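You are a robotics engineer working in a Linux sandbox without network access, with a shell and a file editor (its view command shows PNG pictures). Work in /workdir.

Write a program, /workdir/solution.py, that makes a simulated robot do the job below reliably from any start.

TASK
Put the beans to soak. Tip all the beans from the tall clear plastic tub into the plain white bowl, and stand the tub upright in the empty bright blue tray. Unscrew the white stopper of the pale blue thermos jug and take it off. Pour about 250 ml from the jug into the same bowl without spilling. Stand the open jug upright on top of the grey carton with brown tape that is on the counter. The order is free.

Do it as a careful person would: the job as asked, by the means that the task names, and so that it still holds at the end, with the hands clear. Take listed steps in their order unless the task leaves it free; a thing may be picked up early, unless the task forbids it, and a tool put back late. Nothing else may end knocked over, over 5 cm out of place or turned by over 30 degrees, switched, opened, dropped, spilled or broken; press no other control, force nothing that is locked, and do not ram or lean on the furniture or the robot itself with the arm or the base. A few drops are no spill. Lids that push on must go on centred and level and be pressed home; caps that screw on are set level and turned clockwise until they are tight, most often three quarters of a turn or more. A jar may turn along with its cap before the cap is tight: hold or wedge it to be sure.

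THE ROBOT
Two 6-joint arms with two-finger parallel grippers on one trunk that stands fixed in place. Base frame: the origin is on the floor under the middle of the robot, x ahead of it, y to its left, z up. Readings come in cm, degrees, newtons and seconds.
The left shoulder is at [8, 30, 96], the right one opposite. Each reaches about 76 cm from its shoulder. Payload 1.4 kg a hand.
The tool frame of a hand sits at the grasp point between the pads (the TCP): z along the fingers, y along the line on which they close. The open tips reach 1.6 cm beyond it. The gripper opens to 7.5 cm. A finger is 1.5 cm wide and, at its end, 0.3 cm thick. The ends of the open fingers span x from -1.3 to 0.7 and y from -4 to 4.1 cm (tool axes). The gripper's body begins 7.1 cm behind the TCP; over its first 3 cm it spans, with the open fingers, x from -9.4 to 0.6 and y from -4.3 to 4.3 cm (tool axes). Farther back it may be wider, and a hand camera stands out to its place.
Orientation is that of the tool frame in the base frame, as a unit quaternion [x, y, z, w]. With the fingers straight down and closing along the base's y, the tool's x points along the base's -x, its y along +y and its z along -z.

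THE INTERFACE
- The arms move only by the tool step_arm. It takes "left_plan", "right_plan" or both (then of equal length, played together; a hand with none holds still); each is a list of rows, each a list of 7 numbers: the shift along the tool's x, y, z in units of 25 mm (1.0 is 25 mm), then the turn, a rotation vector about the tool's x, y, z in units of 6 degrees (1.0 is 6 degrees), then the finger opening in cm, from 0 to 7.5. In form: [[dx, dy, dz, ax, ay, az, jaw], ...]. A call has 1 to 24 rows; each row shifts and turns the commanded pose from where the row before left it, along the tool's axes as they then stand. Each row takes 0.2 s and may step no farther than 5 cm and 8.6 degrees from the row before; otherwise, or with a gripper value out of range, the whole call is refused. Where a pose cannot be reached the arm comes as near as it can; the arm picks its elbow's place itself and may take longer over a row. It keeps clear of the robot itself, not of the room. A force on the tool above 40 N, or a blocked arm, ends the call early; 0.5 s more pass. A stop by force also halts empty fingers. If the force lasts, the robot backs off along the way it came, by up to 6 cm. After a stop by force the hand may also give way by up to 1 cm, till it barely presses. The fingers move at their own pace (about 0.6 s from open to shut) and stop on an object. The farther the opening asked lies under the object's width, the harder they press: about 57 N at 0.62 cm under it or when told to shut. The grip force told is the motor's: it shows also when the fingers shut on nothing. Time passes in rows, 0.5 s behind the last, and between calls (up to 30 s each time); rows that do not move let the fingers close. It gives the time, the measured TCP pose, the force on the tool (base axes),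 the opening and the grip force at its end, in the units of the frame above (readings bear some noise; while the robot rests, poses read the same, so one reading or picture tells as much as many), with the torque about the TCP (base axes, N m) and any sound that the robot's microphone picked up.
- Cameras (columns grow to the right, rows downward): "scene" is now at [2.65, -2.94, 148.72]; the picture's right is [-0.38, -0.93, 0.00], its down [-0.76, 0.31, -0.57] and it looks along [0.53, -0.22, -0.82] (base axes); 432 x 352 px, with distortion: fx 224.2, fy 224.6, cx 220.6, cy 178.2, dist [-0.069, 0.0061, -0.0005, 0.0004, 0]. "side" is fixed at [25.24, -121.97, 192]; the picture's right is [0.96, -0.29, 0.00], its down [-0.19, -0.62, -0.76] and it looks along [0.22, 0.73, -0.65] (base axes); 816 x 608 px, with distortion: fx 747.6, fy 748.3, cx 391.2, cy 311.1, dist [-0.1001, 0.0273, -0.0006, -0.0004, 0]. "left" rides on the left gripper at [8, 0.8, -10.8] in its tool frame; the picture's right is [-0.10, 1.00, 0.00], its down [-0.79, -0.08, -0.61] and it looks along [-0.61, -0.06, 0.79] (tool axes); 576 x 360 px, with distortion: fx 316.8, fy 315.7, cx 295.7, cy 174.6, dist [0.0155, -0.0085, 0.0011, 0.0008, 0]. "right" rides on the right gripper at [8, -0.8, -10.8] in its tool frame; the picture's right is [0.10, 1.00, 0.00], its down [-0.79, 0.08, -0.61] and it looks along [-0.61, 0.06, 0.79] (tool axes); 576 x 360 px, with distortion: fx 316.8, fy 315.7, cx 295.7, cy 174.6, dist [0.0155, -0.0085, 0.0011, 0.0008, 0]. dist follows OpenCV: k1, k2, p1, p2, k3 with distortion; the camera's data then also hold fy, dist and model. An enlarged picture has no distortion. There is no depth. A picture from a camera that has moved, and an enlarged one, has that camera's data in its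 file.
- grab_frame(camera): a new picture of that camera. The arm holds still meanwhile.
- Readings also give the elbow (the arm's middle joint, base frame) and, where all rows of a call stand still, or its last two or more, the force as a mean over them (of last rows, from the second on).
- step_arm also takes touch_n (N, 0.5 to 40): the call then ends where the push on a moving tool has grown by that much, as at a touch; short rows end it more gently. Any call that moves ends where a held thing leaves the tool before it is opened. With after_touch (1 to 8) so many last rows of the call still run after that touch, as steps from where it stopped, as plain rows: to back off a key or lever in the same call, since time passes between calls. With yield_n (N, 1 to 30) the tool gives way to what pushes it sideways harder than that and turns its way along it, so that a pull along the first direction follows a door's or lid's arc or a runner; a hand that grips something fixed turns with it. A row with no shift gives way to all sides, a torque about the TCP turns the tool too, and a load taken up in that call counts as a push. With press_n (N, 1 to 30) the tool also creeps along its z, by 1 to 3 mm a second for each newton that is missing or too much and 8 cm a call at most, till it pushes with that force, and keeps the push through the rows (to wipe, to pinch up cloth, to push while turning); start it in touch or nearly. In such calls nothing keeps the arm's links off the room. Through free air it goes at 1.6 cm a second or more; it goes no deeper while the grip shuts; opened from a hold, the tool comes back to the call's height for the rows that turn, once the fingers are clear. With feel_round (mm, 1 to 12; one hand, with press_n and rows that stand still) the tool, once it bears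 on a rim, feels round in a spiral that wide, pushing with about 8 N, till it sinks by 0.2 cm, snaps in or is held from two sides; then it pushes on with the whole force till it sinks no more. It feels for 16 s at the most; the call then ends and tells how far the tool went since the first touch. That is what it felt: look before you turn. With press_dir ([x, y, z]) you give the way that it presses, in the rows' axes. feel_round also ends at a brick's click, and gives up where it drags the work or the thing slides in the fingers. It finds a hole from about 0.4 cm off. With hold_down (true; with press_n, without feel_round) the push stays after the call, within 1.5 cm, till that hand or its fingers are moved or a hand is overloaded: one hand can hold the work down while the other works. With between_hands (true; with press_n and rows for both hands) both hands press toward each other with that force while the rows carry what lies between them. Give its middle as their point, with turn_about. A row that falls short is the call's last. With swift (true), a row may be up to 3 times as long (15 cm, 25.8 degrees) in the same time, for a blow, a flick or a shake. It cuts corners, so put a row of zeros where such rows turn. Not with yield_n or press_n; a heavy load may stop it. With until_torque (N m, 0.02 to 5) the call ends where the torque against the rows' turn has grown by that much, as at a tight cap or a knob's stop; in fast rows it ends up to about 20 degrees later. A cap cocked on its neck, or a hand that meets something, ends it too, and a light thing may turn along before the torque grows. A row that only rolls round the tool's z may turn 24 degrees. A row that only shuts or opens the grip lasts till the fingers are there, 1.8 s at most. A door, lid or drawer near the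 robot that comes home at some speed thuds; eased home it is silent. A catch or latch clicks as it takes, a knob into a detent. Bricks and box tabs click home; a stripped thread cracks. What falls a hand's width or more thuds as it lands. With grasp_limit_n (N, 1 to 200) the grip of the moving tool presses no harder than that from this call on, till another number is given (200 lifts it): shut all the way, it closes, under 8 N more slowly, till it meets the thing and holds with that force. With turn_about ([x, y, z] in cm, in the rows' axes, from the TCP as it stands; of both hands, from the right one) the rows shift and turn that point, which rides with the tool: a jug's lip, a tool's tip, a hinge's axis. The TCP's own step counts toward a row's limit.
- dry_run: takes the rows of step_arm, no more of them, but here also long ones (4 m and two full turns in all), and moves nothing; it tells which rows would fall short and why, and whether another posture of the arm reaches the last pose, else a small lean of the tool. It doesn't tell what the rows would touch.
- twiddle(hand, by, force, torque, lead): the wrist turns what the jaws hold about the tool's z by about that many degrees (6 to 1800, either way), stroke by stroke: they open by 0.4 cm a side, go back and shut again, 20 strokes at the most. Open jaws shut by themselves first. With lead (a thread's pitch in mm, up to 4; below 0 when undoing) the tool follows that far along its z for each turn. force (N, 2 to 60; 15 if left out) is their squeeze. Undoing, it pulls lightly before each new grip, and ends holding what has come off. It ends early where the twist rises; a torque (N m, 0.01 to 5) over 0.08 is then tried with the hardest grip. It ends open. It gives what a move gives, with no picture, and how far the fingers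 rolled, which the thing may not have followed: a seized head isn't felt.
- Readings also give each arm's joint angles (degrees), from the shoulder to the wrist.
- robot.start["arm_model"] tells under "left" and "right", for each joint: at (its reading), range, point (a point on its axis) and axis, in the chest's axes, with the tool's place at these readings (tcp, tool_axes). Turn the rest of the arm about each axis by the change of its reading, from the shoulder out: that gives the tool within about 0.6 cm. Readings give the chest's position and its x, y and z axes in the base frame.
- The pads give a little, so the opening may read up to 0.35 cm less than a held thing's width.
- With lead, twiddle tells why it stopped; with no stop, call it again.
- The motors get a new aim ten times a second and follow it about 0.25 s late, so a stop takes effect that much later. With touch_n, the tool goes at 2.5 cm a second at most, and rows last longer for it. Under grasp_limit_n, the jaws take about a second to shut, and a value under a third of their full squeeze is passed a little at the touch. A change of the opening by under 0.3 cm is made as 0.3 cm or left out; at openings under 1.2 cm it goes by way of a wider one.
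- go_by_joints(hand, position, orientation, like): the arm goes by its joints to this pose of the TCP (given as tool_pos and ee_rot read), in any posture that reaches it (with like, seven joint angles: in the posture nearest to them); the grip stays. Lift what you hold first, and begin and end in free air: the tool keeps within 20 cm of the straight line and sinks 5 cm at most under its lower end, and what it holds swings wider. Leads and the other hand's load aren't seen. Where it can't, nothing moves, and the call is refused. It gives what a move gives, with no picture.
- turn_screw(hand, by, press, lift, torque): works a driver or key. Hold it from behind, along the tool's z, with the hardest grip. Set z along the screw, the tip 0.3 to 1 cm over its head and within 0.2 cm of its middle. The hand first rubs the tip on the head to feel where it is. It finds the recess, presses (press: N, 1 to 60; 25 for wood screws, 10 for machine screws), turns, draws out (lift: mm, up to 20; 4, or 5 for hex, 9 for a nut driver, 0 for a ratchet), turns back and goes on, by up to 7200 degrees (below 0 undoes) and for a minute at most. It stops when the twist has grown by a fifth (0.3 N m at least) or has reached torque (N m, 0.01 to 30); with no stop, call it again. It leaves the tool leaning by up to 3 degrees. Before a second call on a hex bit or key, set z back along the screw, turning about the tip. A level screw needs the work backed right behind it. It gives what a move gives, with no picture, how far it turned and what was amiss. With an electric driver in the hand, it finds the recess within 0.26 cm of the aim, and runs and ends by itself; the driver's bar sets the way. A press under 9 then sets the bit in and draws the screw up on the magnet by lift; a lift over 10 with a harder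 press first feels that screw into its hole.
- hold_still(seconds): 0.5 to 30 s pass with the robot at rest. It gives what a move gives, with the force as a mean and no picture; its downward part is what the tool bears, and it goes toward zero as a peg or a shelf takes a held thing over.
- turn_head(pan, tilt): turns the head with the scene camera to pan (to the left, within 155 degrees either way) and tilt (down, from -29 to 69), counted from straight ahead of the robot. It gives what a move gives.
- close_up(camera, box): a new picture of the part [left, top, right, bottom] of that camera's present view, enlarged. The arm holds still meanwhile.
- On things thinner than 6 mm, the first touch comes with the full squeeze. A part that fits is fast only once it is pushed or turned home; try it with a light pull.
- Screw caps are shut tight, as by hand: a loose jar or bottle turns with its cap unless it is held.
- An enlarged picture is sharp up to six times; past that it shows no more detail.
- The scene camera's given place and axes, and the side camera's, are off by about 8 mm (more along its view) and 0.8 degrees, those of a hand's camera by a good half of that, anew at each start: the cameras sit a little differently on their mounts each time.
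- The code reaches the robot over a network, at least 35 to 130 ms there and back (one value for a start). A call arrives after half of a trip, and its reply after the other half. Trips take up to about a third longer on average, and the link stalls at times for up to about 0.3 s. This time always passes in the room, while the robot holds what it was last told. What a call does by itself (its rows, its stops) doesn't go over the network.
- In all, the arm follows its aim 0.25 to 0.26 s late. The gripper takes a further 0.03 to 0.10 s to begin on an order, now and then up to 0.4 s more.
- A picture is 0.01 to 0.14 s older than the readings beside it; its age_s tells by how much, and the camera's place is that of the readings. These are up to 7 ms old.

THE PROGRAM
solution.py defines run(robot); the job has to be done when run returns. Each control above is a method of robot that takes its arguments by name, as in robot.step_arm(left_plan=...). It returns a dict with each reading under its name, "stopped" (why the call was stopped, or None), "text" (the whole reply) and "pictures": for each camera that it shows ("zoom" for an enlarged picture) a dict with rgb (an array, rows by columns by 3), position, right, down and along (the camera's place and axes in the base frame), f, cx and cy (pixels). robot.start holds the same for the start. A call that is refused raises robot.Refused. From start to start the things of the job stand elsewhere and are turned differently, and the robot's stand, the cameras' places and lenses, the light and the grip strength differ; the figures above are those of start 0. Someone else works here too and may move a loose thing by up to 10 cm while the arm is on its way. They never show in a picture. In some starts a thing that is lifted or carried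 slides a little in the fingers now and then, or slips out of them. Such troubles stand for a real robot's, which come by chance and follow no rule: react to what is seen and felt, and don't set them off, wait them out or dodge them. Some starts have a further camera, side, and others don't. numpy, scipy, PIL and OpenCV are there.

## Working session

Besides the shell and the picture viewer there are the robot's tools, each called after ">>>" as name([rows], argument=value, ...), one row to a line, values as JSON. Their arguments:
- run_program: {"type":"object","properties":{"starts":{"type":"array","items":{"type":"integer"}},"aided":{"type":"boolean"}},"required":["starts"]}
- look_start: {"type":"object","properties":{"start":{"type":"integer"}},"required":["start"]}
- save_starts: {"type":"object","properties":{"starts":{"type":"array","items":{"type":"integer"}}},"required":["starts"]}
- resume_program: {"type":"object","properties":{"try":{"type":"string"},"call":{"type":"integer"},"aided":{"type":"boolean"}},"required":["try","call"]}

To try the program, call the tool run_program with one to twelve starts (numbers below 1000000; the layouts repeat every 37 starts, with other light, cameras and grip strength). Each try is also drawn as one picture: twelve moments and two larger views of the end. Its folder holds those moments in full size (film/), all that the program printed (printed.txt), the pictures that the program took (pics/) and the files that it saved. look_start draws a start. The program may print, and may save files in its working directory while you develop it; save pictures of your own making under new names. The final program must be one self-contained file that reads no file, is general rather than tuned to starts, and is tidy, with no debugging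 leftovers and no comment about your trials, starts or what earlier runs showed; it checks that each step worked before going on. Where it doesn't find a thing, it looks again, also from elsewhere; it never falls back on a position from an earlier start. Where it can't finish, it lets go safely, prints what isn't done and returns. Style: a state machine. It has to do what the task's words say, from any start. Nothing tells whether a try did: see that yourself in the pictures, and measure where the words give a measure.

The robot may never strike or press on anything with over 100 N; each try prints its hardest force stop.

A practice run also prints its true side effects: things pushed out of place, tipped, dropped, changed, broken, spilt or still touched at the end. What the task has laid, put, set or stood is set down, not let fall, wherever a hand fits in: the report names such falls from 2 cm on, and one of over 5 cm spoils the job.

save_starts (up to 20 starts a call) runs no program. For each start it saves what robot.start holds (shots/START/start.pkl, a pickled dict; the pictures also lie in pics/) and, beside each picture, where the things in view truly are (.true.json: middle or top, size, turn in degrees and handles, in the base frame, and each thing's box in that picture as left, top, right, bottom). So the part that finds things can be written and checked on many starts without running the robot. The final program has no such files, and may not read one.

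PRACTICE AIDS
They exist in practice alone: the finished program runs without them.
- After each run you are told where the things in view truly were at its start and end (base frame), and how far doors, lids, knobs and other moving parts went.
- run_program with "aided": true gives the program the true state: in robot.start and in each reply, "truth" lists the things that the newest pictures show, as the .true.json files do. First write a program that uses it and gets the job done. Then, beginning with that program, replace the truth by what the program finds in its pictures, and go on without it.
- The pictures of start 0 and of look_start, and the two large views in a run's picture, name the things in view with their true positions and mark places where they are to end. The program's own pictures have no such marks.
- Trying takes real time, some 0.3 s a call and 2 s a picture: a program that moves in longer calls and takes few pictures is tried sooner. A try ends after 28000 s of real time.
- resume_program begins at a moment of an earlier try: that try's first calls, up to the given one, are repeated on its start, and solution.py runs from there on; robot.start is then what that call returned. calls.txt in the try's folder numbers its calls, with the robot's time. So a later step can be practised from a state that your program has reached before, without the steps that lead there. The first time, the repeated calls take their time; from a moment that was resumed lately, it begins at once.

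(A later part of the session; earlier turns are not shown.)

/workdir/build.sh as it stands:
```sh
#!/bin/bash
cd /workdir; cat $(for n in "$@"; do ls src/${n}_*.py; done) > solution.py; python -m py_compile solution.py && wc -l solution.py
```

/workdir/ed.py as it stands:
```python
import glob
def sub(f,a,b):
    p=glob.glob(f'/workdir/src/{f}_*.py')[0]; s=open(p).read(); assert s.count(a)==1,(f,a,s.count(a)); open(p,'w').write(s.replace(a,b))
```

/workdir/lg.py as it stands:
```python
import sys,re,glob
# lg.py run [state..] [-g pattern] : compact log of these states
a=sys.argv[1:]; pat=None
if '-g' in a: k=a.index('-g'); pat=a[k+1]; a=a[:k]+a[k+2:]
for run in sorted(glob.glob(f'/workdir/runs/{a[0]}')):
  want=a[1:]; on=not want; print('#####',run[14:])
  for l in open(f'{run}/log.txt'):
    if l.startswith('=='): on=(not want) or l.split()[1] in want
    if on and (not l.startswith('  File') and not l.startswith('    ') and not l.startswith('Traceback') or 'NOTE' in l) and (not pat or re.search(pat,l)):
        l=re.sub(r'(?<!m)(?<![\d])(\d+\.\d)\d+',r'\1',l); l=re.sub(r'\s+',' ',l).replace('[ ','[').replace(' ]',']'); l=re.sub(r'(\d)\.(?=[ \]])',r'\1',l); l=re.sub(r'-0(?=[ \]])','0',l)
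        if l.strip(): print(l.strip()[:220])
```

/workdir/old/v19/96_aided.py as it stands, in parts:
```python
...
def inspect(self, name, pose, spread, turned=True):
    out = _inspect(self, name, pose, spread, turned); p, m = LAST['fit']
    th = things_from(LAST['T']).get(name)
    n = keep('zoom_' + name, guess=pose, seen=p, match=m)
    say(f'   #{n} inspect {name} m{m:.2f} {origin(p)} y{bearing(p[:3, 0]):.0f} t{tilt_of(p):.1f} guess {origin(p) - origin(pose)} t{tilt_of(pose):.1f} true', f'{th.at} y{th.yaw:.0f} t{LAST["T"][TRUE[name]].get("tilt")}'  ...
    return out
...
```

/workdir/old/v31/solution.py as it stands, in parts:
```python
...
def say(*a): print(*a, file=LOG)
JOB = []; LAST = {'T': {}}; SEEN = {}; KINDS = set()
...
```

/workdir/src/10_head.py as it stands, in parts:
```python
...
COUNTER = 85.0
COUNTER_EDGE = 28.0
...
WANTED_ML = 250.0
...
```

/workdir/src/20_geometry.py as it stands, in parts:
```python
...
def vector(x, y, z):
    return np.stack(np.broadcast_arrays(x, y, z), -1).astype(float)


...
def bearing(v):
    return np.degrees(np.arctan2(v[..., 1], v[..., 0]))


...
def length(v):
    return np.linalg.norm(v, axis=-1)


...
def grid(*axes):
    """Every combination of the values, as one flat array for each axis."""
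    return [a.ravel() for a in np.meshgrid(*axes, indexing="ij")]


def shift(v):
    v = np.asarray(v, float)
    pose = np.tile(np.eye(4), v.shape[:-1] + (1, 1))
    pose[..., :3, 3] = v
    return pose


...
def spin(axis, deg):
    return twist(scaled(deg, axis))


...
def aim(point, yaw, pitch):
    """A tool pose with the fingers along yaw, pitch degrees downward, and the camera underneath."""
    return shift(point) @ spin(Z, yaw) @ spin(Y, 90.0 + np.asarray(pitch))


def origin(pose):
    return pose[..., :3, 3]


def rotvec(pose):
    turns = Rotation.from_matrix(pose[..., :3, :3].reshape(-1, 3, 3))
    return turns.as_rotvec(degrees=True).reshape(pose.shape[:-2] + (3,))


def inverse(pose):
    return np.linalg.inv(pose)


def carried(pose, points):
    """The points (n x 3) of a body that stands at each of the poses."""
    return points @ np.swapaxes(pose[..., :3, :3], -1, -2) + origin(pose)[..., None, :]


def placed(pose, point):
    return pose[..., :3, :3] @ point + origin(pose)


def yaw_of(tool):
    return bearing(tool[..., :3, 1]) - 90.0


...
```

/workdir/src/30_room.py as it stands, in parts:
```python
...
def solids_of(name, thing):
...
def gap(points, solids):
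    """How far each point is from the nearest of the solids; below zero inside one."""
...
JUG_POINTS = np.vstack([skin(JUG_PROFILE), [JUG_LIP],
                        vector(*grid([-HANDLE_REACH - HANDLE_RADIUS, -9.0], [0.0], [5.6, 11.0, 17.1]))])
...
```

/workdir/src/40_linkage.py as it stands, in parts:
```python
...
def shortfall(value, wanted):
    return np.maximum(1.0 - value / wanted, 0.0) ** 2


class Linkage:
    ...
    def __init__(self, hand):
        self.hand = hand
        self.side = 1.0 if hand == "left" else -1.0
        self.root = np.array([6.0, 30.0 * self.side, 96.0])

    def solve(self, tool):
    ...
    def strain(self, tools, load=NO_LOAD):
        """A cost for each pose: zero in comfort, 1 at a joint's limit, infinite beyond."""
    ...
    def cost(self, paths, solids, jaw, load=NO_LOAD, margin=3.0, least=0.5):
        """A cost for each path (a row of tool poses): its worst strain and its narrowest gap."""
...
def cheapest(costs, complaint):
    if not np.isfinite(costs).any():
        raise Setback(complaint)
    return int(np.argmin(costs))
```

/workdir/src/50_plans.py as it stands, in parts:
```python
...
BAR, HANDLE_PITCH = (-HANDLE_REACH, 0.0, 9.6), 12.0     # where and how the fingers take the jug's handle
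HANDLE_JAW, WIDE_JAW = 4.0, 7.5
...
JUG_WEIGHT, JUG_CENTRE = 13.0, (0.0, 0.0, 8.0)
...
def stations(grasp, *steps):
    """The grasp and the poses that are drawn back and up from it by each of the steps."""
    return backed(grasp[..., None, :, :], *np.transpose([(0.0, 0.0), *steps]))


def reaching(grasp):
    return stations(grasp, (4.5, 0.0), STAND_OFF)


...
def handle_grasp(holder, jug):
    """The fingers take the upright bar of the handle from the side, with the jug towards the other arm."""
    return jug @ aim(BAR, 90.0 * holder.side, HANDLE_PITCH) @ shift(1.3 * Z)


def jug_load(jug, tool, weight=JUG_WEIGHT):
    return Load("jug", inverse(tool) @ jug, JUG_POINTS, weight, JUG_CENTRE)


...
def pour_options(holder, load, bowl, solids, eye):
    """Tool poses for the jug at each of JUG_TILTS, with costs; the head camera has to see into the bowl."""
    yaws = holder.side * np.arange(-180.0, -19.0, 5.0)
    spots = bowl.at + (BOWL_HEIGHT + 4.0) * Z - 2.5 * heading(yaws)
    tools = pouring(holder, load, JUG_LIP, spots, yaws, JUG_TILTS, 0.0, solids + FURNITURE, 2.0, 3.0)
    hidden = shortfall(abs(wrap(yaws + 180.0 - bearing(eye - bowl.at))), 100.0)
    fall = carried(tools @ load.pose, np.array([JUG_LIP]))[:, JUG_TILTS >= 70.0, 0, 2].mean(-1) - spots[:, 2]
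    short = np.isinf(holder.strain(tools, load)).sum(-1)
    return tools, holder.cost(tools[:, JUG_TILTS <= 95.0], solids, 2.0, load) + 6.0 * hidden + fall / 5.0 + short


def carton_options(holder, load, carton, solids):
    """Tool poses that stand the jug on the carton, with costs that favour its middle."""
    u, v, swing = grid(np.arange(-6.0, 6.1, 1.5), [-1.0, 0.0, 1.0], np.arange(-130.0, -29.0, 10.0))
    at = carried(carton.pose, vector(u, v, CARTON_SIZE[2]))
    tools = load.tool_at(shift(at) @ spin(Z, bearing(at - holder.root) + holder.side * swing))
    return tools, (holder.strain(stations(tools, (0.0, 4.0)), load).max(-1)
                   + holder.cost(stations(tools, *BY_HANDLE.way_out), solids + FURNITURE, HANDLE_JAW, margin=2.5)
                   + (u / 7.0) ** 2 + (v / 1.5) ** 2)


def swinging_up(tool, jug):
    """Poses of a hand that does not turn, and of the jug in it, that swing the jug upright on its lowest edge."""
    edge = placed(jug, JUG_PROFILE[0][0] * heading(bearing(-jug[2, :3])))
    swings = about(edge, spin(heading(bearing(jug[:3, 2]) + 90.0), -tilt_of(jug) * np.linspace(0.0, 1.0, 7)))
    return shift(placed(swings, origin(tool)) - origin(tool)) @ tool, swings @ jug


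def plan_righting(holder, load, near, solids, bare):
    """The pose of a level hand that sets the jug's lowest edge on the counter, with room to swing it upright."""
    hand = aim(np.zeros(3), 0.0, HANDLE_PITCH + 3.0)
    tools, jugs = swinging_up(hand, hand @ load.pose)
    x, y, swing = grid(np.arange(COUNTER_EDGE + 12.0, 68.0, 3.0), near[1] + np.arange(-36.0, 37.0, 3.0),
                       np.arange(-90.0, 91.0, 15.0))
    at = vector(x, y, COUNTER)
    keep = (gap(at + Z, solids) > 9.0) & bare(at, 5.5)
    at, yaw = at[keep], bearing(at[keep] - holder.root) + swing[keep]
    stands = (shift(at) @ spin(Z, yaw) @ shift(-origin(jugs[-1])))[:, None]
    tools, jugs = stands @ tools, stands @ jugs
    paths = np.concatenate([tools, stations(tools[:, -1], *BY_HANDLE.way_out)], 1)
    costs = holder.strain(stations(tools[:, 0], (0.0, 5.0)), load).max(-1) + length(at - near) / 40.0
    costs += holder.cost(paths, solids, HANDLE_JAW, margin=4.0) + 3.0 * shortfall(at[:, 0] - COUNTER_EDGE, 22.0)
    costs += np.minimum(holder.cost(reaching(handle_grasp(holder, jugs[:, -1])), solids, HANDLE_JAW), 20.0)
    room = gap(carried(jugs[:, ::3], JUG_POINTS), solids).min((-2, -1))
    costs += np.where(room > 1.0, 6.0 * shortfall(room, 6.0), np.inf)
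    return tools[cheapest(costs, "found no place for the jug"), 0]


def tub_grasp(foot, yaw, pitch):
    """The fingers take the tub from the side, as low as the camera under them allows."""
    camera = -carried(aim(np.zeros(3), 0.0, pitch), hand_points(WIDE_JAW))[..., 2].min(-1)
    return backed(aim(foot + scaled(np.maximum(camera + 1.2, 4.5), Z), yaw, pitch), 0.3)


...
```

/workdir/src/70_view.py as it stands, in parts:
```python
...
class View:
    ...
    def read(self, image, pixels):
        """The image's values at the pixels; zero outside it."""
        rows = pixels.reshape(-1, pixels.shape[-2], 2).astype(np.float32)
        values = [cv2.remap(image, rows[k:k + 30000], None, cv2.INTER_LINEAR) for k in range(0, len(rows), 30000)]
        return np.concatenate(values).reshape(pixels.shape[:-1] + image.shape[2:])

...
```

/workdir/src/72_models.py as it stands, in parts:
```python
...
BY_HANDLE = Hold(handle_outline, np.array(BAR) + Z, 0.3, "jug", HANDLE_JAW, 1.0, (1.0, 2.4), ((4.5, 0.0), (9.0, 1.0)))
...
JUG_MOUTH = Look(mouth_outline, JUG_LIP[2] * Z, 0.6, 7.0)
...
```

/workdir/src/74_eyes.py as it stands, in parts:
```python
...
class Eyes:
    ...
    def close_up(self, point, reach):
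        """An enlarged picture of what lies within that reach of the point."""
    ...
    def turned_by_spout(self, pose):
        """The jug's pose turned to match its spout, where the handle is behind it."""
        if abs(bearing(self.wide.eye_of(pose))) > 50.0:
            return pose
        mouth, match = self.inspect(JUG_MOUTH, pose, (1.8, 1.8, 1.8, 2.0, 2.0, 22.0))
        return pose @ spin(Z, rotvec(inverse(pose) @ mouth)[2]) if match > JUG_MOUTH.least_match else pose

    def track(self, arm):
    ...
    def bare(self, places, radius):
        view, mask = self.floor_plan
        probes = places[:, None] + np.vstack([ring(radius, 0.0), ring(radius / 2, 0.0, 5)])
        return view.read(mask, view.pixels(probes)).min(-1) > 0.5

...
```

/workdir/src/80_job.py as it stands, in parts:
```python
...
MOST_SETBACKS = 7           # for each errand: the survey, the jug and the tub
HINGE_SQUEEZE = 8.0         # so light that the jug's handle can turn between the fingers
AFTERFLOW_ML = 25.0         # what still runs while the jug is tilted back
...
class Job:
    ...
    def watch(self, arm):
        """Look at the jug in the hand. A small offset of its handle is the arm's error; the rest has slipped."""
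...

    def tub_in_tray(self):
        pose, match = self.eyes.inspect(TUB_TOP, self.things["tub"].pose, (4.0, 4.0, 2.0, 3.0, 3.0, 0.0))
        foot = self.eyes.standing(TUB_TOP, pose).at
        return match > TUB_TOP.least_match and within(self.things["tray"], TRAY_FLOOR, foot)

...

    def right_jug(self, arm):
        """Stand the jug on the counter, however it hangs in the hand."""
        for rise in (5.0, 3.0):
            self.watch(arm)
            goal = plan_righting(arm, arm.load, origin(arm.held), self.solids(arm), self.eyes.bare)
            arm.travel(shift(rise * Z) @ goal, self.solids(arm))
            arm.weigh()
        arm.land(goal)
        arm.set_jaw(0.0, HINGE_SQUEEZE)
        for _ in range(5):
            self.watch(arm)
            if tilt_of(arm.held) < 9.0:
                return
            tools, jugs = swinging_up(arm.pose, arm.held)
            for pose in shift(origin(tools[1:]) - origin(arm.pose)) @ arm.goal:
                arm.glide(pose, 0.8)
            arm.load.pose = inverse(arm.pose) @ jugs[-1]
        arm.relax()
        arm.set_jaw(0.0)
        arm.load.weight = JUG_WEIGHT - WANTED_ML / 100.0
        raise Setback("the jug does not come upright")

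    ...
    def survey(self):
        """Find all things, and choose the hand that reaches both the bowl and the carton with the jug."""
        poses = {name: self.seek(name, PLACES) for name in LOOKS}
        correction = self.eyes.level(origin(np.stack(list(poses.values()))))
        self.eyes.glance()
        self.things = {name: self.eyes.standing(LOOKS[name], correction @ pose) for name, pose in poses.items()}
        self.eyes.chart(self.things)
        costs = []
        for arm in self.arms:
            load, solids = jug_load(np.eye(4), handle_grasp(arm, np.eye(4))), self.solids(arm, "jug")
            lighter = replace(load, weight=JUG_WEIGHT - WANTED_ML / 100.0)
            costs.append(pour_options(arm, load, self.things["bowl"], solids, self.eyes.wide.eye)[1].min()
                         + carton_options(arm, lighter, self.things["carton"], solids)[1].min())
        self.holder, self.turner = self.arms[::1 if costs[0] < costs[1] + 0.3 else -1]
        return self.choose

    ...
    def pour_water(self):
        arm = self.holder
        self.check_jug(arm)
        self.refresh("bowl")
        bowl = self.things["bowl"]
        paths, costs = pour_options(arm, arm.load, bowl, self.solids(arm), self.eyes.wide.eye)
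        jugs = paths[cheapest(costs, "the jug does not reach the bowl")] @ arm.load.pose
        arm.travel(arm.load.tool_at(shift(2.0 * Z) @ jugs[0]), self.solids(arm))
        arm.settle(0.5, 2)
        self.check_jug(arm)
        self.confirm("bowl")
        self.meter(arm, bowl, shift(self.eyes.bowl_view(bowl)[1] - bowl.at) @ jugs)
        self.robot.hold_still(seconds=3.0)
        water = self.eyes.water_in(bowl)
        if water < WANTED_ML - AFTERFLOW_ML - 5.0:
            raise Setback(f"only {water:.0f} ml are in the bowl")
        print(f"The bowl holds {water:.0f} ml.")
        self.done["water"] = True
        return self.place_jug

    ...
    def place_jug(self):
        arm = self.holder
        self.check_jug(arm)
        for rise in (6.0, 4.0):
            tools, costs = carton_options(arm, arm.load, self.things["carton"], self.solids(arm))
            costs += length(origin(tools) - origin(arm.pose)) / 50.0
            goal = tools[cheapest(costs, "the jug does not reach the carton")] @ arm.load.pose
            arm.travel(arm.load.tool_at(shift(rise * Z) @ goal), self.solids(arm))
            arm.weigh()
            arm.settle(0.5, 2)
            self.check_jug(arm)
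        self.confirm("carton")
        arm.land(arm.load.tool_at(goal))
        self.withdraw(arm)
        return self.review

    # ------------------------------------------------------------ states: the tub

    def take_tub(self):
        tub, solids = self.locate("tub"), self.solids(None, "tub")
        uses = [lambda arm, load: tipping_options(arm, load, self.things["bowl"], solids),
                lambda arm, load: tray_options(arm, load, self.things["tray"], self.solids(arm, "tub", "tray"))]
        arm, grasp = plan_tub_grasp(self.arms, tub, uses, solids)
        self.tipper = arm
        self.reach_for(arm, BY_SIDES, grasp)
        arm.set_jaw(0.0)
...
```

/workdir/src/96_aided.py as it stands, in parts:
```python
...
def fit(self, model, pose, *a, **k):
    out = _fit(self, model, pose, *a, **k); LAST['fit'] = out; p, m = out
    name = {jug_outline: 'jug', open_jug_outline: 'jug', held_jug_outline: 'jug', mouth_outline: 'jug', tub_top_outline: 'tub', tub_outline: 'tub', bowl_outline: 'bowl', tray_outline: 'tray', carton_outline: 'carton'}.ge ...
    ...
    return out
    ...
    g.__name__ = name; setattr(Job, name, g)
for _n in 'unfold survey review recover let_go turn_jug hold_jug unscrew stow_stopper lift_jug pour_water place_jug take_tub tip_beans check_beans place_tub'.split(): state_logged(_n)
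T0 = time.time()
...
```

```bash
cd /workdir && cat > /tmp/e1.py <<'E'
from ed import sub
sub(74,'''        mouth, match = self.inspect(JUG_MOUTH, pose, (1.8, 1.8, 1.8, 2.0, 2.0, 22.0))
        return pose @ spin(Z, rotvec(inverse(pose) @ mouth)[2]) if match > JUG_MOUTH.least_match else pose
''','''        view = self.close_up(placed(pose, JUG_MOUTH.middle), JUG_MOUTH.reach)
        turns = np.arange(-120.0, 121.0, 30.0)
        mouths, matches = zip(*(view.fit(mouth_outline, turned, (1.8, 1.8, 1.8, 2.0, 2.0, 18.0), JUG_MOUTH.middle)
                                for turned in pose @ spin(Z, turns)))
        best = np.argmax(matches - abs(turns) / 2000.0)
        turn = bearing((inverse(pose) @ mouths[best])[:3, 0])
        return pose @ spin(Z, turn) if matches[best] > JUG_MOUTH.least_match else pose
''')
sub(40,'''        self.root = np.array([6.0, 30.0 * self.side, 96.0])
''','''        self.jug_side = self.side       # 1 where the hand takes the handle with the jug to its right, else -1
        self.root = np.array([6.0, 30.0 * self.side, 96.0])
''')
sub(50,'''    """The fingers take the upright bar of the handle from the side, with the jug towards the other arm."""
    return jug @ aim(BAR, 90.0 * holder.side, HANDLE_PITCH)''','''    """The fingers take the upright bar of the handle from the side."""
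    return jug @ aim(BAR, 90.0 * holder.jug_side, HANDLE_PITCH)''')
sub(50,"yaws = holder.side * np.arange(-180.0, -19.0, 5.0)","yaws = holder.jug_side * np.arange(-180.0, -19.0, 5.0)")
sub(50,"spin(Z, bearing(at - holder.root) + holder.side * swing))\n    return tools","spin(Z, bearing(at - holder.root) + holder.jug_side * swing))\n    return tools")
old=open('src/50_plans.py').read()
a=old.index('def plan_righting'); b=old.index('def tub_grasp')
sub(50,old[a:b],'''def plan_righting(holder, taker, solids, bare):
    """The pose of a level hand that sets the jug's lowest edge on the counter.

    There has to be room to swing the jug upright, and for the taker's hand to get at the handle after that.
    """
    hand = aim(np.zeros(3), 0.0, HANDLE_PITCH + 3.0)
    tools, jugs = swinging_up(hand, hand @ holder.load.pose)
    x, y, swing = grid(np.arange(COUNTER_EDGE + 10.0, 68.0, 3.0), holder.root[1] + np.arange(-60.0, 37.0, 3.0)
                       * holder.side, np.arange(-90.0, 91.0, 15.0))
    at = vector(x, y, COUNTER)
    keep = (gap(at + Z, solids) > 9.0) & bare(at, 5.5)
    at, yaw = at[keep], bearing(at[keep] - holder.root) + swing[keep]
    stands = (shift(at) @ spin(Z, yaw) @ shift(-origin(jugs[-1])))[:, None]
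    tools, jugs = stands @ tools, stands @ jugs
    paths = np.concatenate([tools, stations(tools[:, -1], *BY_HANDLE.way_out)], 1)
    grasps = handle_grasp(taker, jugs[:, -1])
    costs = holder.strain(stations(tools[:, 0], (0.0, 5.0)), holder.load).max(-1)
    costs += holder.cost(paths, solids, HANDLE_JAW, margin=6.0) + length(at - origin(holder.held)) / 80.0
    costs += np.minimum(taker.cost(reaching(grasps), solids, HANDLE_JAW, margin=6.0)
                        + taker.strain(stations(grasps, (0.0, 1.0), (0.0, 12.0)), holder.load).max(-1), 20.0)
    room = gap(carried(jugs[:, ::3], JUG_POINTS), solids).min((-2, -1))
    costs += np.where(room > 1.0, 10.0 * shortfall(room, 9.0), np.inf) + 3.0 * shortfall(at[:, 0] - COUNTER_EDGE, 22.0)
    return tools[cheapest(costs, "found no place for the jug"), 0]


''')
sub(80,'''    def right_jug(self, arm):
        """Stand the jug on the counter, however it hangs in the hand."""
        for rise in (5.0, 3.0):
            self.watch(arm)
            goal = plan_righting(arm, arm.load, origin(arm.held), self.solids(arm), self.eyes.bare)
''','''    def right_jug(self, arm):
        """Stand the jug on the counter, however it hangs in the hand, where the holder can take it anew."""
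        for rise in (5.0, 3.0):
            self.watch(arm)
            goal = plan_righting(arm, self.holder, self.solids(arm), self.eyes.bare)
''')
sub(80,'''        costs = []
        for arm in self.arms:
            load, solids = jug_load(np.eye(4), handle_grasp(arm, np.eye(4))), self.solids(arm, "jug")
            lighter = replace(load, weight=JUG_WEIGHT - WANTED_ML / 100.0)
            costs.append(pour_options(arm, load, self.things["bowl"], solids, self.eyes.wide.eye)[1].min()
                         + carton_options(arm, lighter, self.things["carton"], solids)[1].min())
        self.holder, self.turner = self.arms[::1 if costs[0] < costs[1] + 0.3 else -1]
''','''        left, right = (to_pour + min(to_place, CHANGE_COST) for to_pour, to_place in map(self.jug_costs, self.arms))
        self.holder, self.turner = self.arms[::1 if left < right + 0.3 else -1]
''')
sub(80,'''        """Find all things, and choose the hand that reaches both the bowl and the carton with the jug."""''',
'''        """Find all things, and choose the hand that does best with the jug at the bowl and at the carton."""''')
sub(80,'''    def tub_in_tray(self):''','''    def jug_costs(self, arm):
        """How ill the hand, with a good grip, would pour and would stand the jug on the carton."""
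        load = jug_load(np.eye(4), handle_grasp(arm, np.eye(4)))
        solids = [s for name, thing in self.things.items() if name != "jug" for s in solids_of(name, thing)]
        lighter = replace(load, weight=JUG_WEIGHT - WANTED_ML / 100.0)
        return (pour_options(arm, load, self.things["bowl"], solids + self.eyes.clutter, self.eyes.wide.eye)[1].min(),
                carton_options(arm, lighter, self.things["carton"], solids + self.eyes.clutter)[1].min())

    def tub_in_tray(self):''')
sub(80,'''HINGE_SQUEEZE =''','''CHANGE_COST = 1.5           # that of passing the jug to the other hand
HINGE_SQUEEZE =''')
sub(80,'''        jugs = paths[cheapest(costs, "the jug does not reach the bowl")] @ arm.load.pose
''','''        if np.isinf(costs).all():
            return self.change_hands
        jugs = paths[np.argmin(costs)] @ arm.load.pose
''')
sub(80,'''            costs += length(origin(tools) - origin(arm.pose)) / 50.0
            goal = tools[cheapest(costs, "the jug does not reach the carton")] @ arm.load.pose
''','''            if np.isinf(costs).all():
                return self.change_hands
            goal = tools[np.argmin(costs + length(origin(tools) - origin(arm.pose)) / 50.0)] @ arm.load.pose
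''')
sub(80,'''    # ------------------------------------------------------------ states: the tub
''','''    def change_hands(self):
        """The jug does not get to its next place as it is held: stand it down for the hand that reaches best."""
        self.turner.jug_side = self.holder.jug_side
        costs = [self.jug_costs(arm)[self.done["water"]] for arm in self.arms]
        if self.arms[cheapest(costs, "neither hand reaches far enough with the jug")] is self.turner:
            self.holder, self.turner = self.turner, self.holder
        return self.let_go

    # ------------------------------------------------------------ states: the tub
''')
E
python /tmp/e1.py; sed -i 's/lift_jug pour_water/change_hands lift_jug pour_water/' src/96_aided.py; grep -n "holder.side" src/*.py
```

```text
src/50_plans.py:54:    fit &= wrap(holder.side * (turns - yaw[:, None]) - 120.0) > 0
src/50_plans.py:64:    yaw = bearing(at - holder.root) + holder.side * swing
src/50_plans.py:172:                       * holder.side, np.arange(-90.0, 91.0, 15.0))
```

```bash
cd /workdir && python - <<'E'
from ed import sub
sub(50,"length(at - origin(holder.held)) / 80.0","length(at - origin(holder.held)) / 60.0")
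sub(50,'''    x, y, swing = grid(np.arange(COUNTER_EDGE + 10.0, 68.0, 3.0), holder.root[1] + np.arange(-60.0, 37.0, 3.0)
                       * holder.side, np.arange(-90.0, 91.0, 15.0))
''','''    x, y, swing = grid(np.arange(COUNTER_EDGE + 10.0, 68.0, 3.0), holder.side * np.arange(-30.0, 67.0, 3.0),
                       np.arange(-90.0, 91.0, 15.0))
''')
E
mv src/97_exp.py old/97_tub_exp.py
cat > src/97_exp.py <<'E'
# experiment: make the first holder fall short (of the carton if it is the right hand, else of the bowl)
_co, _po = carton_options, pour_options
def carton_options(arm, *a):
    t, c = _co(arm, *a)
    return t, c + (np.inf if arm.hand == 'right' and JOB[0].done['stopper'] else 0.0)
def pour_options(arm, *a):
    t, c = _po(arm, *a)
    return t, c + (np.inf if arm.hand == 'left' and JOB[0].done['stopper'] else 0.0)
_pr = plan_righting
def plan_righting(h, t, *a):
    out = _pr(h, t, *a); say('   RIGHTING', h.hand, t.hand, origin(out @ h.load.pose), round(yaw_of(out))); return out
E
./build.sh 10 20 30 40 50 60 70 72 74 80 95 96 97 && (time (seq 0 36 | xargs -P 2 -n1 python fake.py > /tmp/fake.out 2>&1)); for i in $(seq 0 36); do echo $i $(grep -h -E "SETBACK|Traceback" /tmp/fk/$i/log.txt | sort | uniq -c | cut -c1-110) $(grep -h RIGHTING /tmp/fk/$i/log.txt | awk 'NR%2==0' | cut -c13-) $(grep -h '== end' /tmp/fk/$i/log.txt | grep -c False); done
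```

```text
2092 solution.py
0 right left [44. 12. 85.3] 3 0
1 left right [50. 6. 85.3] 16 right left [50. 9. 85.3] 27 0
2 left right [50. -3. 85.3] -7 right left [50. -3. 85.3] -13 0
3 left right [50. 6. 85.3] 16 right left [56. -3. 85.3] 13 0
4 left right [47. 12. 85.3] 21 right left [50. 6. 85.3] 9 0
5 left right [44. 12. 85.3] 20 right left [44. 12. 85.3] 18 0
6 left right [50. 18. 85.3] 45 right left [50. 12. 85.3] 29 0
7 left right [50. 6. 85.3] 16 right left [50. 6. 85.3] 9 0
8 7 !! SETBACK change_hands Setback('neither hand reaches far enough with the jug') right right [50. 3. 85.3] -8 right right [50. 3. 85.3] -8 right right [50. 3. 85.3] -8 right right [50. 3. 85.3] -8 right right [50. 3. 85.3] -8 right right [50. 3. 85.3] -8 right right [50. 3. 85.3] -8 1
9 left right [47. 12. 85.3] 21 right left [47. 12. 85.3] 16 0
10 left right [44. 12. 85.3] 20 right left [44. 12. 85.3] 18 0
11 left right [47. 12. 85.3] 21 right left [47. 12. 85.3] 16 0
12 left right [50. -3. 85.3] -7 right left [50. -3. 85.3] 2 0
13 left right [50. 3. 85.3] 13 right left [50. 0. 85.3] 19 0
14 left right [50. 18. 85.3] 45 right left [47. 18. 85.3] 34 0
15 left right [47. 18. 85.3] 44 right left [47. 18. 85.3] 34 0
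16 left right [50. 18. 85.3] 45 right left [53. 9. 85.3] 25 0
17 left right [50. 9. 85.3] 19 right left [50. 3. 85.3] 22 0
18 left right [44. 15. 85.3] 23 right left [44. 15. 85.3] 20 0
19 left right [47. 18. 85.3] 44 right left [47. 18. 85.3] 34 0
20 left right [47. 24. 85.3] 52 right left [47. 27. 85.3] 54 0
21 left right [38. -6. 85.3] 12 right left [38. -6. 85.3] 7 0
22 left right [47. 3. 85.3] 12 right left [47. 3. 85.3] 9 0
23 left right [47. 21. 85.3] 48 right left [50. 12. 85.3] 29 0
24 left right [47. 24. 85.3] 52 right left [47. 27. 85.3] 54 0
25 left right [50. 9. 85.3] 19 right left [50. 9. 85.3] 27 0
26 left right [47. 21. 85.3] 48 right left [50. 21. 85.3] 49 0
27 left right [47. 21. 85.3] 48 right left [47. 3. 85.3] 9 0
28 left right [47. 21. 85.3] 48 right left [47. 18. 85.3] 34 0
29 left right [47. 12. 85.3] 21 right left [50. 12. 85.3] 29 0
30 left right [50. 9. 85.3] 19 right left [50. 12. 85.3] 29 0
31 left right [50. 18. 85.3] 45 right left [50. 15. 85.3] 31 0
32 right left [47. -9. 85.3] -18 0
33 left right [50. 9. 85.3] 19 right left [50. 6. 85.3] 24 0
34 right left [47. -3. 85.3] -12 0
35 left right [47. 21. 85.3] 48 right left [50. 21. 85.3] 49 0
36 right left [47. -0. 85.3] -24 0
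real	4m30.420s
user	8m19.070s
sys	0m22.665s
```

>>> run_program(starts=[221,217,212,218], aided=true)

```text
start 221: the program ran to its end; ended at 619 s after 547 calls; force stops 0; side effects: none; picture: runs/041_start221/film.png
truly, at the start (base frame, cm): bean tub middle [41.7, -50.4, 90.5], turned 85.0 degrees; noodle bowl middle [49.0, -28.2, 89.2], turned 3.0 degrees; blue tray top [79.0, -19.0, 85.3], turned 0.0 degrees; thermos jug middle [41.8, 23.5, 97.1], turned 47.0 degrees; spare straw carton middle [69.6, 14.1, 89.5], turned 160.0 degrees; thermos stopper middle [39.8, 21.3, 109.3], turned 47.0 degrees; tool drawer middle [50.6, -43.8, 70.4], slid to 0.0 (shut 0.0, open 33.0); sponge middle [62.0, 63.0, 86.6]; stock drawer middle [50.6, 12.7, 70.4], slid to 0.0 (shut 0.0, open 33.0); kettle switch middle [61.6, -50.2, 88.8], turned to 0.0 degrees (shut 0.0, open 14.0); large preserved egg middle [48.8, 80.4, 92.5], turned -95.0 degrees; small preserved egg middle [53.7, 81.7, 87.2], turned 90.0 degrees
truly, at the end (base frame, cm): bean tub middle [75.9, -11.4, 90.8], turned 142.0 degrees; noodle bowl middle [49.0, -28.2, 89.2], turned 3.0 degrees; blue tray top [78.9, -19.0, 85.3], turned 0.0 degrees; thermos jug middle [66.8, 13.1, 106.0], turned -139.0 degrees; spare straw carton middle [69.6, 14.1, 89.5], turned 160.0 degrees; thermos stopper middle [43.3, 55.1, 87.3], turned -166.0 degrees; large preserved egg middle [48.8, 80.4, 92.5], turned -95.0 degrees
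truly, parts that move: tool drawer slides from 0 (shut) to 330 (open) mm: 0 at the start, 0 to 0 on the way, 0 at the end; stock drawer slides from 0 (shut) to 330 (open) mm: 0 at the start, 0 to 0 on the way, 0 at the end; kettle switch turns from 0 (shut) to 14 (open) degrees: 0 at the start, 0 to 0 on the way, 0 at the end; bag drawer slides from 0 (shut) to 330 (open) mm: 0 at the start, 0 to 0 on the way, 0 at the end; kettle lid turns from 0 (shut) to 82 (open) degrees: -0 at the start, -0 to -0 on the way, -0 at the end
The bowl holds 246 ml.

start 217: the program ran to its end; ended at 687 s after 633 calls; force stops 0; side effects: none; picture: runs/041_start217/film.png
truly, at the start (base frame, cm): bean tub middle [51.4, -59.9, 90.5], turned -103.0 degrees; noodle bowl middle [55.6, -36.4, 89.2], turned 88.0 degrees; blue tray top [79.0, -39.0, 85.3], turned 0.0 degrees; thermos jug middle [37.2, -12.3, 97.1], turned 75.0 degrees; spare straw carton middle [69.4, 8.5, 89.5], turned -89.0 degrees; bag drawer middle [50.7, 44.0, 70.5], slid to 0.0 (shut 0.0, open 33.0); sponge middle [62.0, 43.0, 86.6]; tool drawer middle [50.6, -63.8, 70.4], slid to 0.0 (shut 0.0, open 33.0); delivery note middle [50.8, 65.7, 85.0], its own corners [[44.6, 72.7, 85.0], [44.6, 58.7, 85.0], [57.1, 58.7, 85.1], [57.1, 72.7, 85.0]], 100% lying open; small preserved egg middle [48.5, 66.8, 87.2], turned 89.0 degrees; wiping cloth middle [38.1, 71.6, 86.5], its own corners [[35.0, 68.1, 85.3], [29.4, 76.3, 86.4], [40.9, 83.8, 86.6], [39.4, 64.0, 87.4]], 48% lying open; kettle switch middle [61.6, -70.2, 88.8], turned to 0.0 degrees (shut 0.0, open 14.0); stock drawer middle [50.6, -7.3, 70.4], slid to 0.0 (shut 0.0, open 33.0); large egg box middle [52.6, 70.9, 91.4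], turned -95.0 degrees; small egg box lid middle [51.1, 71.5, 89.3], turned to -0.0 degrees (shut 0.0, open 170.0); large egg box lid middle [52.6, 70.9, 94.8], turned to -0.0 degrees (shut 0.0, open 170.0)
truly, at the end (base frame, cm): bean tub middle [79.1, -29.2, 90.8], turned -63.0 degrees; noodle bowl middle [55.6, -36.4, 89.2], turned 88.0 degrees; blue tray top [79.0, -38.6, 85.3], turned 0.0 degrees; thermos jug middle [68.4, 6.6, 106.0], turned -135.0 degrees; spare straw carton middle [69.4, 8.5, 89.5], turned -89.0 degrees; wiping cloth middle [38.1, 71.6, 86.5], its own corners [[35.0, 68.1, 85.3], [29.4, 76.3, 86.4], [40.9, 83.8, 86.6], [39.4, 64.0, 87.4]], 48% lying open; small preserved egg middle [48.5, 66.8, 87.2], turned 89.0 degrees; large egg box lid middle [52.6, 70.9, 94.8], turned to -0.0 degrees (shut 0.0, open 170.0); small egg box lid middle [51.1, 71.5, 89.3], turned to -0.0 degrees (shut 0.0, open 170.0); large egg box middle [52.6, 70.9, 91.4], turned -95.0 degrees
truly, parts that move: bag drawer slides from 0 (shut) to 330 (open) mm: 0 at the start, 0 to 0 on the way, 0 at the end; tool drawer slides from 0 (shut) to 330 (open) mm: 0 at the start, 0 to 0 on the way, 0 at the end; kettle switch turns from 0 (shut) to 14 (open) degrees: 0 at the start, 0 to 0 on the way, 0 at the end; stock drawer slides from 0 (shut) to 330 (open) mm: 0 at the start, 0 to 0 on the way, 0 at the end; small egg box lid turns from 0 (shut) to 170 (open) degrees: -0 at the start, -0 to -0 on the way, -0 at the end; large egg box lid turns from 0 (shut) to 170 (open) degrees: -0 at the start, -0 to -0 on the way, -0 at the end; kettle lid turns from 0 (shut) to 82 (open) degrees: -0 at the start, -0 to -0 on the way, -0 at the end
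The bowl holds 265 ml.

start 212: the program ran to its end; ended at 989 s after 935 calls; force stops 0; side effects: none; picture: runs/041_start212/film.png
truly, at the start (base frame, cm): bean tub middle [46.3, -48.0, 90.5], turned 173.0 degrees; noodle bowl middle [41.2, -22.8, 89.2], turned 91.0 degrees; blue tray top [79.0, -19.0, 85.3], turned 0.0 degrees; thermos jug middle [50.0, 21.6, 97.1], turned -78.0 degrees; spare straw carton middle [75.1, 10.3, 89.5], turned 17.0 degrees; thermos stopper middle [49.4, 24.5, 109.3], turned -78.0 degrees; kettle switch middle [61.6, -50.2, 88.8], turned to 0.0 degrees (shut 0.0, open 14.0); stock drawer middle [50.6, 12.7, 70.4], slid to 0.0 (shut 0.0, open 33.0); tool drawer middle [50.6, -43.8, 70.4], slid to 0.0 (shut 0.0, open 33.0)
truly, at the end (base frame, cm): bean tub middle [76.7, -24.2, 90.8], turned -145.0 degrees; noodle bowl middle [41.2, -22.8, 89.2], turned 91.0 degrees; blue tray top [79.0, -19.0, 85.3], turned 0.0 degrees; thermos jug middle [44.1, 23.4, 97.1], turned 168.0 degrees; spare straw carton middle [75.1, 10.3, 89.5], turned 17.0 degrees; large preserved egg middle [48.8, 80.4, 92.5], turned -95.0 degrees; wiping cloth middle [38.1, 91.6, 86.5], its own corners [[35.0, 88.1, 85.3], [29.4, 96.3, 86.4], [40.9, 103.8, 86.6], [39.4, 84.0, 87.4]], 48% lying open
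truly, parts that move: kettle switch turns from 0 (shut) to 14 (open) degrees: 0 at the start, 0 to 0 on the way, 0 at the end; stock drawer slides from 0 (shut) to 330 (open) mm: 0 at the start, 0 to 0 on the way, 0 at the end; tool drawer slides from 0 (shut) to 330 (open) mm: 0 at the start, 0 to 0 on the way, 0 at the end; bag drawer slides from 0 (shut) to 330 (open) mm: 0 at the start, 0 to 0 on the way, 0 at the end; kettle lid turns from 0 (shut) to 82 (open) degrees: -0 at the start, -0 to -0 on the way, -0 at the end
pour_water: the jug is not to be seen in the hand
pour_water: the jug is not to be seen in the hand
pour_water: the jug is not to be seen in the hand
pour_water: the jug is not to be seen in the hand
pour_water: the jug is not to be seen in the hand
pour_water: the jug is not to be seen in the hand
pour_water: the bowl is not where it was
Not done: the bowl does not hold the water
Not done: the jug does not stand on the carton

start 218: the program ran to its end; ended at 889 s after 922 calls; force stops 0; side effects: none; picture: runs/041_start218/film.png
truly, at the start (base frame, cm): bean tub middle [43.6, -52.7, 90.5], turned 173.0 degrees; noodle bowl middle [42.6, -18.5, 89.2], turned -144.0 degrees; blue tray top [82.0, -13.3, 85.3], turned 87.0 degrees; thermos jug middle [42.0, 11.8, 97.1], turned -101.0 degrees; spare straw carton middle [69.6, 29.2, 89.5], turned 168.0 degrees; thermos stopper middle [42.6, 14.7, 109.3], turned -101.0 degrees; stock drawer middle [50.6, 12.7, 70.4], slid to 0.0 (shut 0.0, open 33.0); tool drawer middle [50.6, -43.8, 70.4], slid to 0.0 (shut 0.0, open 33.0); kettle switch middle [61.6, -50.2, 88.8], turned to 0.0 degrees (shut 0.0, open 14.0); sponge middle [62.0, 63.0, 86.6]
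truly, at the end (base frame, cm): bean tub middle [74.7, -13.9, 90.8], turned -122.0 degrees; noodle bowl middle [42.6, -18.5, 89.2], turned -144.0 degrees; blue tray top [81.9, -13.3, 85.3], turned 87.0 degrees; thermos jug middle [46.7, 7.9, 97.1], turned 129.0 degrees; spare straw carton middle [69.6, 29.2, 89.5], turned 168.0 degrees; thermos stopper middle [38.1, -71.1, 87.3], turned 132.0 degrees
truly, parts that move: stock drawer slides from 0 (shut) to 330 (open) mm: 0 at the start, 0 to 0 on the way, 0 at the end; tool drawer slides from 0 (shut) to 330 (open) mm: 0 at the start, 0 to 0 on the way, 0 at the end; kettle switch turns from 0 (shut) to 14 (open) degrees: 0 at the start, 0 to 0 on the way, 0 at the end; kettle lid turns from 0 (shut) to 82 (open) degrees: -0 at the start, -0 to -0 on the way, -0 at the end
pour_water: the bowl is not where it was
pour_water: the bowl is not where it was
pour_water: the bowl is not where it was
pour_water: the bowl is not where it was
pour_water: the bowl is not where it was
pour_water: the bowl is not where it was
pour_water: the jug is not to be seen in the hand
Not done: the bowl does not hold the water
Not done: the jug does not stand on the carton
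```

```bash
cd /workdir; python lg.py '041_start218' pour_water | cut -c1-170 | sed -n 1,45p; python lg.py '041_start221' change_hands let_go hold_jug | cut -c1-150 | tail -40
```

```text
##### 041_start218
== pour_water 336 t355 real 1193
#110 inspect held_jug m0.82 [41.9 9.7 87.5] y-133 t2.7 guess [0.3 -0.2 -0.2] t0.6 true [40.2 8.5 87.4] y-136 t0
#111 inspect bowl m0.98 [43.9 -17.7 84.8] y152 t1.4 guess [0.4 -0.1 -0.2] t0.0 true [42.6 -18.5 85] y-144 t0
== pour_water 424 t430 real 1440
#144 inspect held_jug m0.75 [50.4 9.5 87.4] y-70 t3.3 guess [0.9 0.4 -0.4] t0.7 true [48.4 8.4 87.3] y-70 t1
#145 inspect bowl m0.70 [43.9 -17.8 84.7] y154 t1.3 guess [0.4 -0.2 -0.3] t0.0 true [42.6 -18.5 85] y-144 t0
#147 inspect bowl m0.70 [43.9 -17.8 84.7] y158 t1.2 guess [0.4 -0.2 -0.3] t0.0 true [42.6 -18.5 85] y-144 t0
#148 inspect bowl m0.22 [29.7 -4.1 85.7] y175 t0.8 guess [-0.3 0 0.7] t0.0 true [42.6 -18.5 85] y-144 t0
#149 inspect bowl m0.48 [45.8 -18.6 82.7] y154 t1.4 guess [-2.2 6.5 -2.3] t0.0 true [42.6 -18.5 85] y-144 t0
[444 443] r travel at [57.9 1.2 111.9] err [0.1 0.2 0.2] [0 0 0] W 14.1 op 1.4 F 56
[444 443] r settle at [57.9 1.2 111.9] err [0.1 0.2 0.2] [0 0 0] W 14.1 op 1.4 F 56
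#150 inspect held_jug m0.41 [58.9 3.5 96.3] y-127 t59.6 guess [0.6 0 -1.1] t60.0 true [50.7 -7.2 94.7] y-122 t62
#151 inspect held_jug m0.25 [62.9 -6 99.9] y-105 t57.6 guess [-0.2 -1.8 0.2] t63.5 true [50.7 -7.2 94.7] y-122 t62
#152 inspect held_jug m0.30 [70.5 -12 102.6] y-100 t71.2 guess [3.4 -3.9 0.2] t68.6 true [50.7 -7.2 94.7] y-122 t62
#153 inspect held_jug m0.29 [65.9 -11.7 106.2] y-101 t70.9 guess [4.4 -3.3 1.6] t68.6 true [50.7 -7.2 94.7] y-122 t62
#154 inspect held_jug m0.25 [64.1 -6.7 99.6] y-116 t66.5 guess [-1.3 1.6 -1.6] t74.6 true [50.7 -7.2 94.7] y-122 t62
#155 inspect held_jug m0.43 [64.9 1.7 93.6] y-87 t61.2 guess [1.3 0.2 -2.8] t57.2 true [50.7 -7.2 94.7] y-122 t62
#156 inspect bowl m0.45 [43.8 -17.6 84.1] y153 t1.2 guess [0.3 0 -0.9] t0.0 true [42.6 -18.5 85] y-144 t0
#158 inspect bowl m0.25 [58.8 -10.9 81.7] y170 t1.2 guess [1.8 -0.8 -3.3] t0.0 true [42.6 -18.5 85] y-144 t0
#159 inspect bowl m0.46 [44.2 -17.7 83.7] y157 t0.7 guess [0.7 -0.1 -1.3] t0.0 true [42.6 -18.5 85] y-144 t0
#160 inspect bowl m0.27 [51.6 -27.1 87.3] y157 t1.6 guess [2.1 -3.5 2.3] t0.0 true [42.6 -18.5 85] y-144 t0
#161 inspect bowl m0.40 [43.5 -17.6 85] y153 t0.0 guess [0 0 0] t0.0 true [42.6 -18.5 85] y-144 t0
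#162 water_in 6 m0.41 tilt 59.7/59.6 jug [52.3, -4.8, 106.8] y58 t62
[454 449] r follow at [57.3 0 111.2] err [0.1 -0.1 0.6] [0 0 0] W 14.1 op 1.4 F 56
#163 water_in None m0.34 tilt 67.0/66.9 jug [50.6, -4.7, 106.4] y57 t69
[456 450] r hop at [57.3 -0.1 111.2] err [-0.1 -0.3 0.7] [0 0 -1] W 14.1 op 1.4 F 56
[457 451] r hop at [57.2 -0.2 111.2] err [-0.3 -0.6 0.8] [0 0 -1] W 14.1 op 1.4 F 56
[458 451] r hop at [57.2 -0.2 111.4] err [-0.4 -0.7 1.3] [0 -1 -1] W 14.1 op 1.4 F 56
[459 452] r hop at [57.3 -0.1 111.5] err [-0.3 -0.8 1.6] [0 -1 -1] W 14.1 op 1.4 F 56
[460 453] r hop at [57.3 0 111.3] err [-0.4 -0.8 1.6] [0 -1 -1] W 14.1 op 1.4 F 56
!! SETBACK pour_water Setback('the bowl is not where it was')
== pour_water 462 t455 real 1498
#164 inspect held_jug m0.38 [60.3 2.3 97.8] y-118 t65.8 guess [2.3 -0.2 0.8] t60.6 true [48.6 -7.6 95] y-123 t63
#165 inspect held_jug m0.24 [63.6 -6.4 100.6] y-111 t58.8 guess [-1.1 -3.4 3.5] t61.6 true [48.6 -7.6 95] y-123 t63
#166 inspect held_jug m0.25 [62.2 -7.9 101.4] y-118 t56.3 guess [2.5 -1.4 0.7] t65.8 true [48.6 -7.6 95] y-123 t63
#167 inspect held_jug m0.37 [70 -6.8 102.5] y-105 t59.4 guess [3.4 1 1.7] t65.8 true [48.6 -7.6 95] y-123 t63
#168 inspect held_jug m0.24 [62.7 -4.1 98.7] y-114 t65.8 guess [-2.2 4 -0.9] t71.0 true [48.6 -7.6 95] y-123 t63
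#169 inspect held_jug m0.29 [64.4 -11.4 106.5] y-95 t78.6 guess [4.3 -1.4 2.2] t71.0 true [48.6 -7.6 95] y-123 t63
#170 inspect bowl m0.35 [43.7 -17.8 84.7] y154 t0.7 guess [0.2 -0.2 -0.3] t0.0 true [42.6 -18.5 85] y-144 t0
#172 inspect bowl m0.27 [56 -9.8 82.1] y170 t3.4 guess [2 0.3 -2.9] t0.0 true [42.6 -18.5 85] y-144 t0
#173 inspect bowl m0.45 [44.9 -17.8 81.7] y158 t2.7 guess [-1.6 4.3 -3.3] t0.0 true [42.6 -18.5 85] y-144 t0
#174 inspect bowl m0.23 [49.6 -26.5 88.6] y147 t1.8 guess [-1.4 3.1 3.6] t0.0 true [42.6 -18.5 85] y-144 t0
[472 462] r travel at [56.3 1.6 112] err [0.2 -0.4 0.4] [0 -1 -1] W 14.1 op 1.4 F 56
[474 464] r settle at [55.9 2 111.7] err [-0.1 -0.1 0.1] [0 0 0] W 14.1 op 1.4 F 56
[104 117] r glide at [49.4 18.7 94.5] err [0.1 0 0.2] [1 0 0] W 0.0 op 3.9 F 0
[104 117] r settle at [49.4 18.7 94.5] err [0.1 0 0.2] [1 0 0] W 0.0 op 3.9 F 0
#65 sight handle m0.47 off [0.2 -0.1 0] rot [-1 4 0] bias [-0.6 -0.5 0.1] jug [39.9, 18.5, 97.1] y-11 t0 stopper [37.0, 19.1, 109.3] y-11 t0
[106 119] r set_jaw at [49.1 18.5 94.6] err [0 0.1 0.2] [1 0 0] W 0.0 op 1.4 F 59
[109 122] r relax at [49.2 18.4 94.6] err [0 0 0] [0 0 0] W 0.0 op 1.4 F 59
== change_hands 332 t360 real 1285
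== let_go 332 t360 real 1285
#125 inspect held_jug m0.69 [57.7 -52.2 93.9] y99 t59.0 guess [0 0 -0.1] t58.9 true [53.6 -41 90.7] y108 t60
RIGHTING right left [47 0 85.5] -25
[350 378] r travel at [44.1 -10 99.7] err [0.1 0.1 0.2] [0 -1 0] W 11.6 op 1.4 F 59
[350 378] r weigh at [44.1 -10 99.7] err [0.1 0.1 0.2] [0 -1 0] W 11.6 op 1.4 F 59
#126 inspect held_jug m0.65 [48.4 1.6 91.6] y64 t2.7 guess [1.1 1.4 0.9] t4.2 true [47.1 0.7 91.9] y65 t2
RIGHTING right left [47 0 85.2] -25
[355 382] r travel at [44.1 -10.3 97.1] err [-0.1 0.1 -0.2] [0 0 -1] W 11.6 op 1.4 F 59
[355 382] r weigh at [44.1 -10.3 97.1] err [-0.1 0.1 -0.2] [0 0 -1] W 11.6 op 1.4 F 59
[368 393] r land at [43.8 -10.5 93.8] err [0 0 0] [0 0 0] W 0.0 op 1.4 F 59
[369 394] r set_jaw at [43.8 -10.5 93.8] err [0 0 0] [0 0 0] W 0.0 op 1.4 F 9
#127 inspect held_jug m0.71 [46.6 -0.4 84.9] y66 t1.6 guess [0.1 0 0.5] t0.6 true [45.5 -0.9 85.2] y65 t2
[371 396] r relax at [44 -10.8 94] err [0 0 0] [0 0 0] W 0.0 op 1.4 F 8
[372 398] r release at [44 -10.8 94] err [0 0 0] [0 0 0] W 0.0 op 3.9 F 0
[373 399] r glide at [39.9 -9.1 93.4] err [-0.1 -0.2 -0.6] [-1 1 0] W 0.0 op 3.9 F 0
[374 401] r glide at [35.8 -7.1 94.9] err [-0.1 -0.1 -0.2] [0 1 0] W 0.0 op 3.9 F 0
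[375 405] r travel at [14.9 -61.6 111.5] err [-0.1 0.4 -0.5] [1 0 0] W 0.0 op 3.9 F 0
[376 406] r hop at [15 -62.2 112.3] err [0 -0.2 0.3] [0 0 0] W 0.0 op 3.9 F 0
== hold_jug 388 t406 real 1436
[390 421] l travel at [34.4 -8.7 96.9] err [-0.3 0.1 0.1] [0 0 0] W 0.0 op 3.9 F 0
#140 inspect open_jug m0.72 [46.6 -0.5 84.8] y69 t1.9 guess [0.7 0.1 -0.2] t0.0 true [45.3 -0.9 85] y71 t0
#142 inspect open_jug m0.71 [46.6 -0.5 84.7] y69 t1.9 guess [1 0.3 -0.3] t0.6 true [45.3 -0.9 85] y71 t0
#143 inspect open_jug m0.61 [45.4 -0.8 85] y-166 t0.7 guess [-4.2 -0.8 0.6] t2.4 true [45.3 -0.9 85] y71 t0
#144 inspect open_jug m0.46 [48 -0.5 82.2] y-117 t1.2 guess [-1.1 6.8 -3.7] t2.7 true [45.3 -0.9 85] y71 t0
[395 421] l settle at [34.4 -8.7 96.9] err [-0.3 0.1 0.1] [0 0 0] W 0.0 op 3.9 F 0
#145 sight handle m0.40 off [1.6 0.8 -0.5] rot [-4 3 0] bias [0 0 0] jug [44.3, -3.7, 97.1] y-109 t0
[397 429] l glide at [37.6 -9.9 94.5] err [-0.3 0.2 0.1] [1 0 0] W 0.0 op 3.9 F 0
[397 429] l settle at [38.3 -9.8 94.2] err [-0.3 0.2 0.1] [1 0 0] W 0.0 op 3.9 F 0
#146 sight handle m0.53 off [-0.4 0.2 -0.5] rot [-6 0 -1] bias [1 0.1 -0.3] jug [44.3, -3.7, 97.1] y-109 t0
[399 431] l glide at [42.8 -11.9 94.8] err [-0.2 0.1 0.5] [0 0 0] W 0.0 op 3.9 F 0
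[400 431] l settle at [43 -12 94.2] err [-0.1 -0.1 -0.1] [0 0 0] W 0.0 op 3.9 F 0
#147 sight handle m0.48 off [0.4 -0.1 0.2] rot [-7 7 1] bias [0.8 0.4 -0.8] jug [44.3, -3.7, 97.1] y-109 t0
[402 434] l set_jaw at [42.6 -11.8 94] err [-0.1 -0.1 -0.2] [0 0 0] W 0.0 op 1.4 F 59
[405 436] l relax at [42.5 -11.9 94] err [0 0 0] [0 0 0] W 0.0 op 1.4 F 59
```

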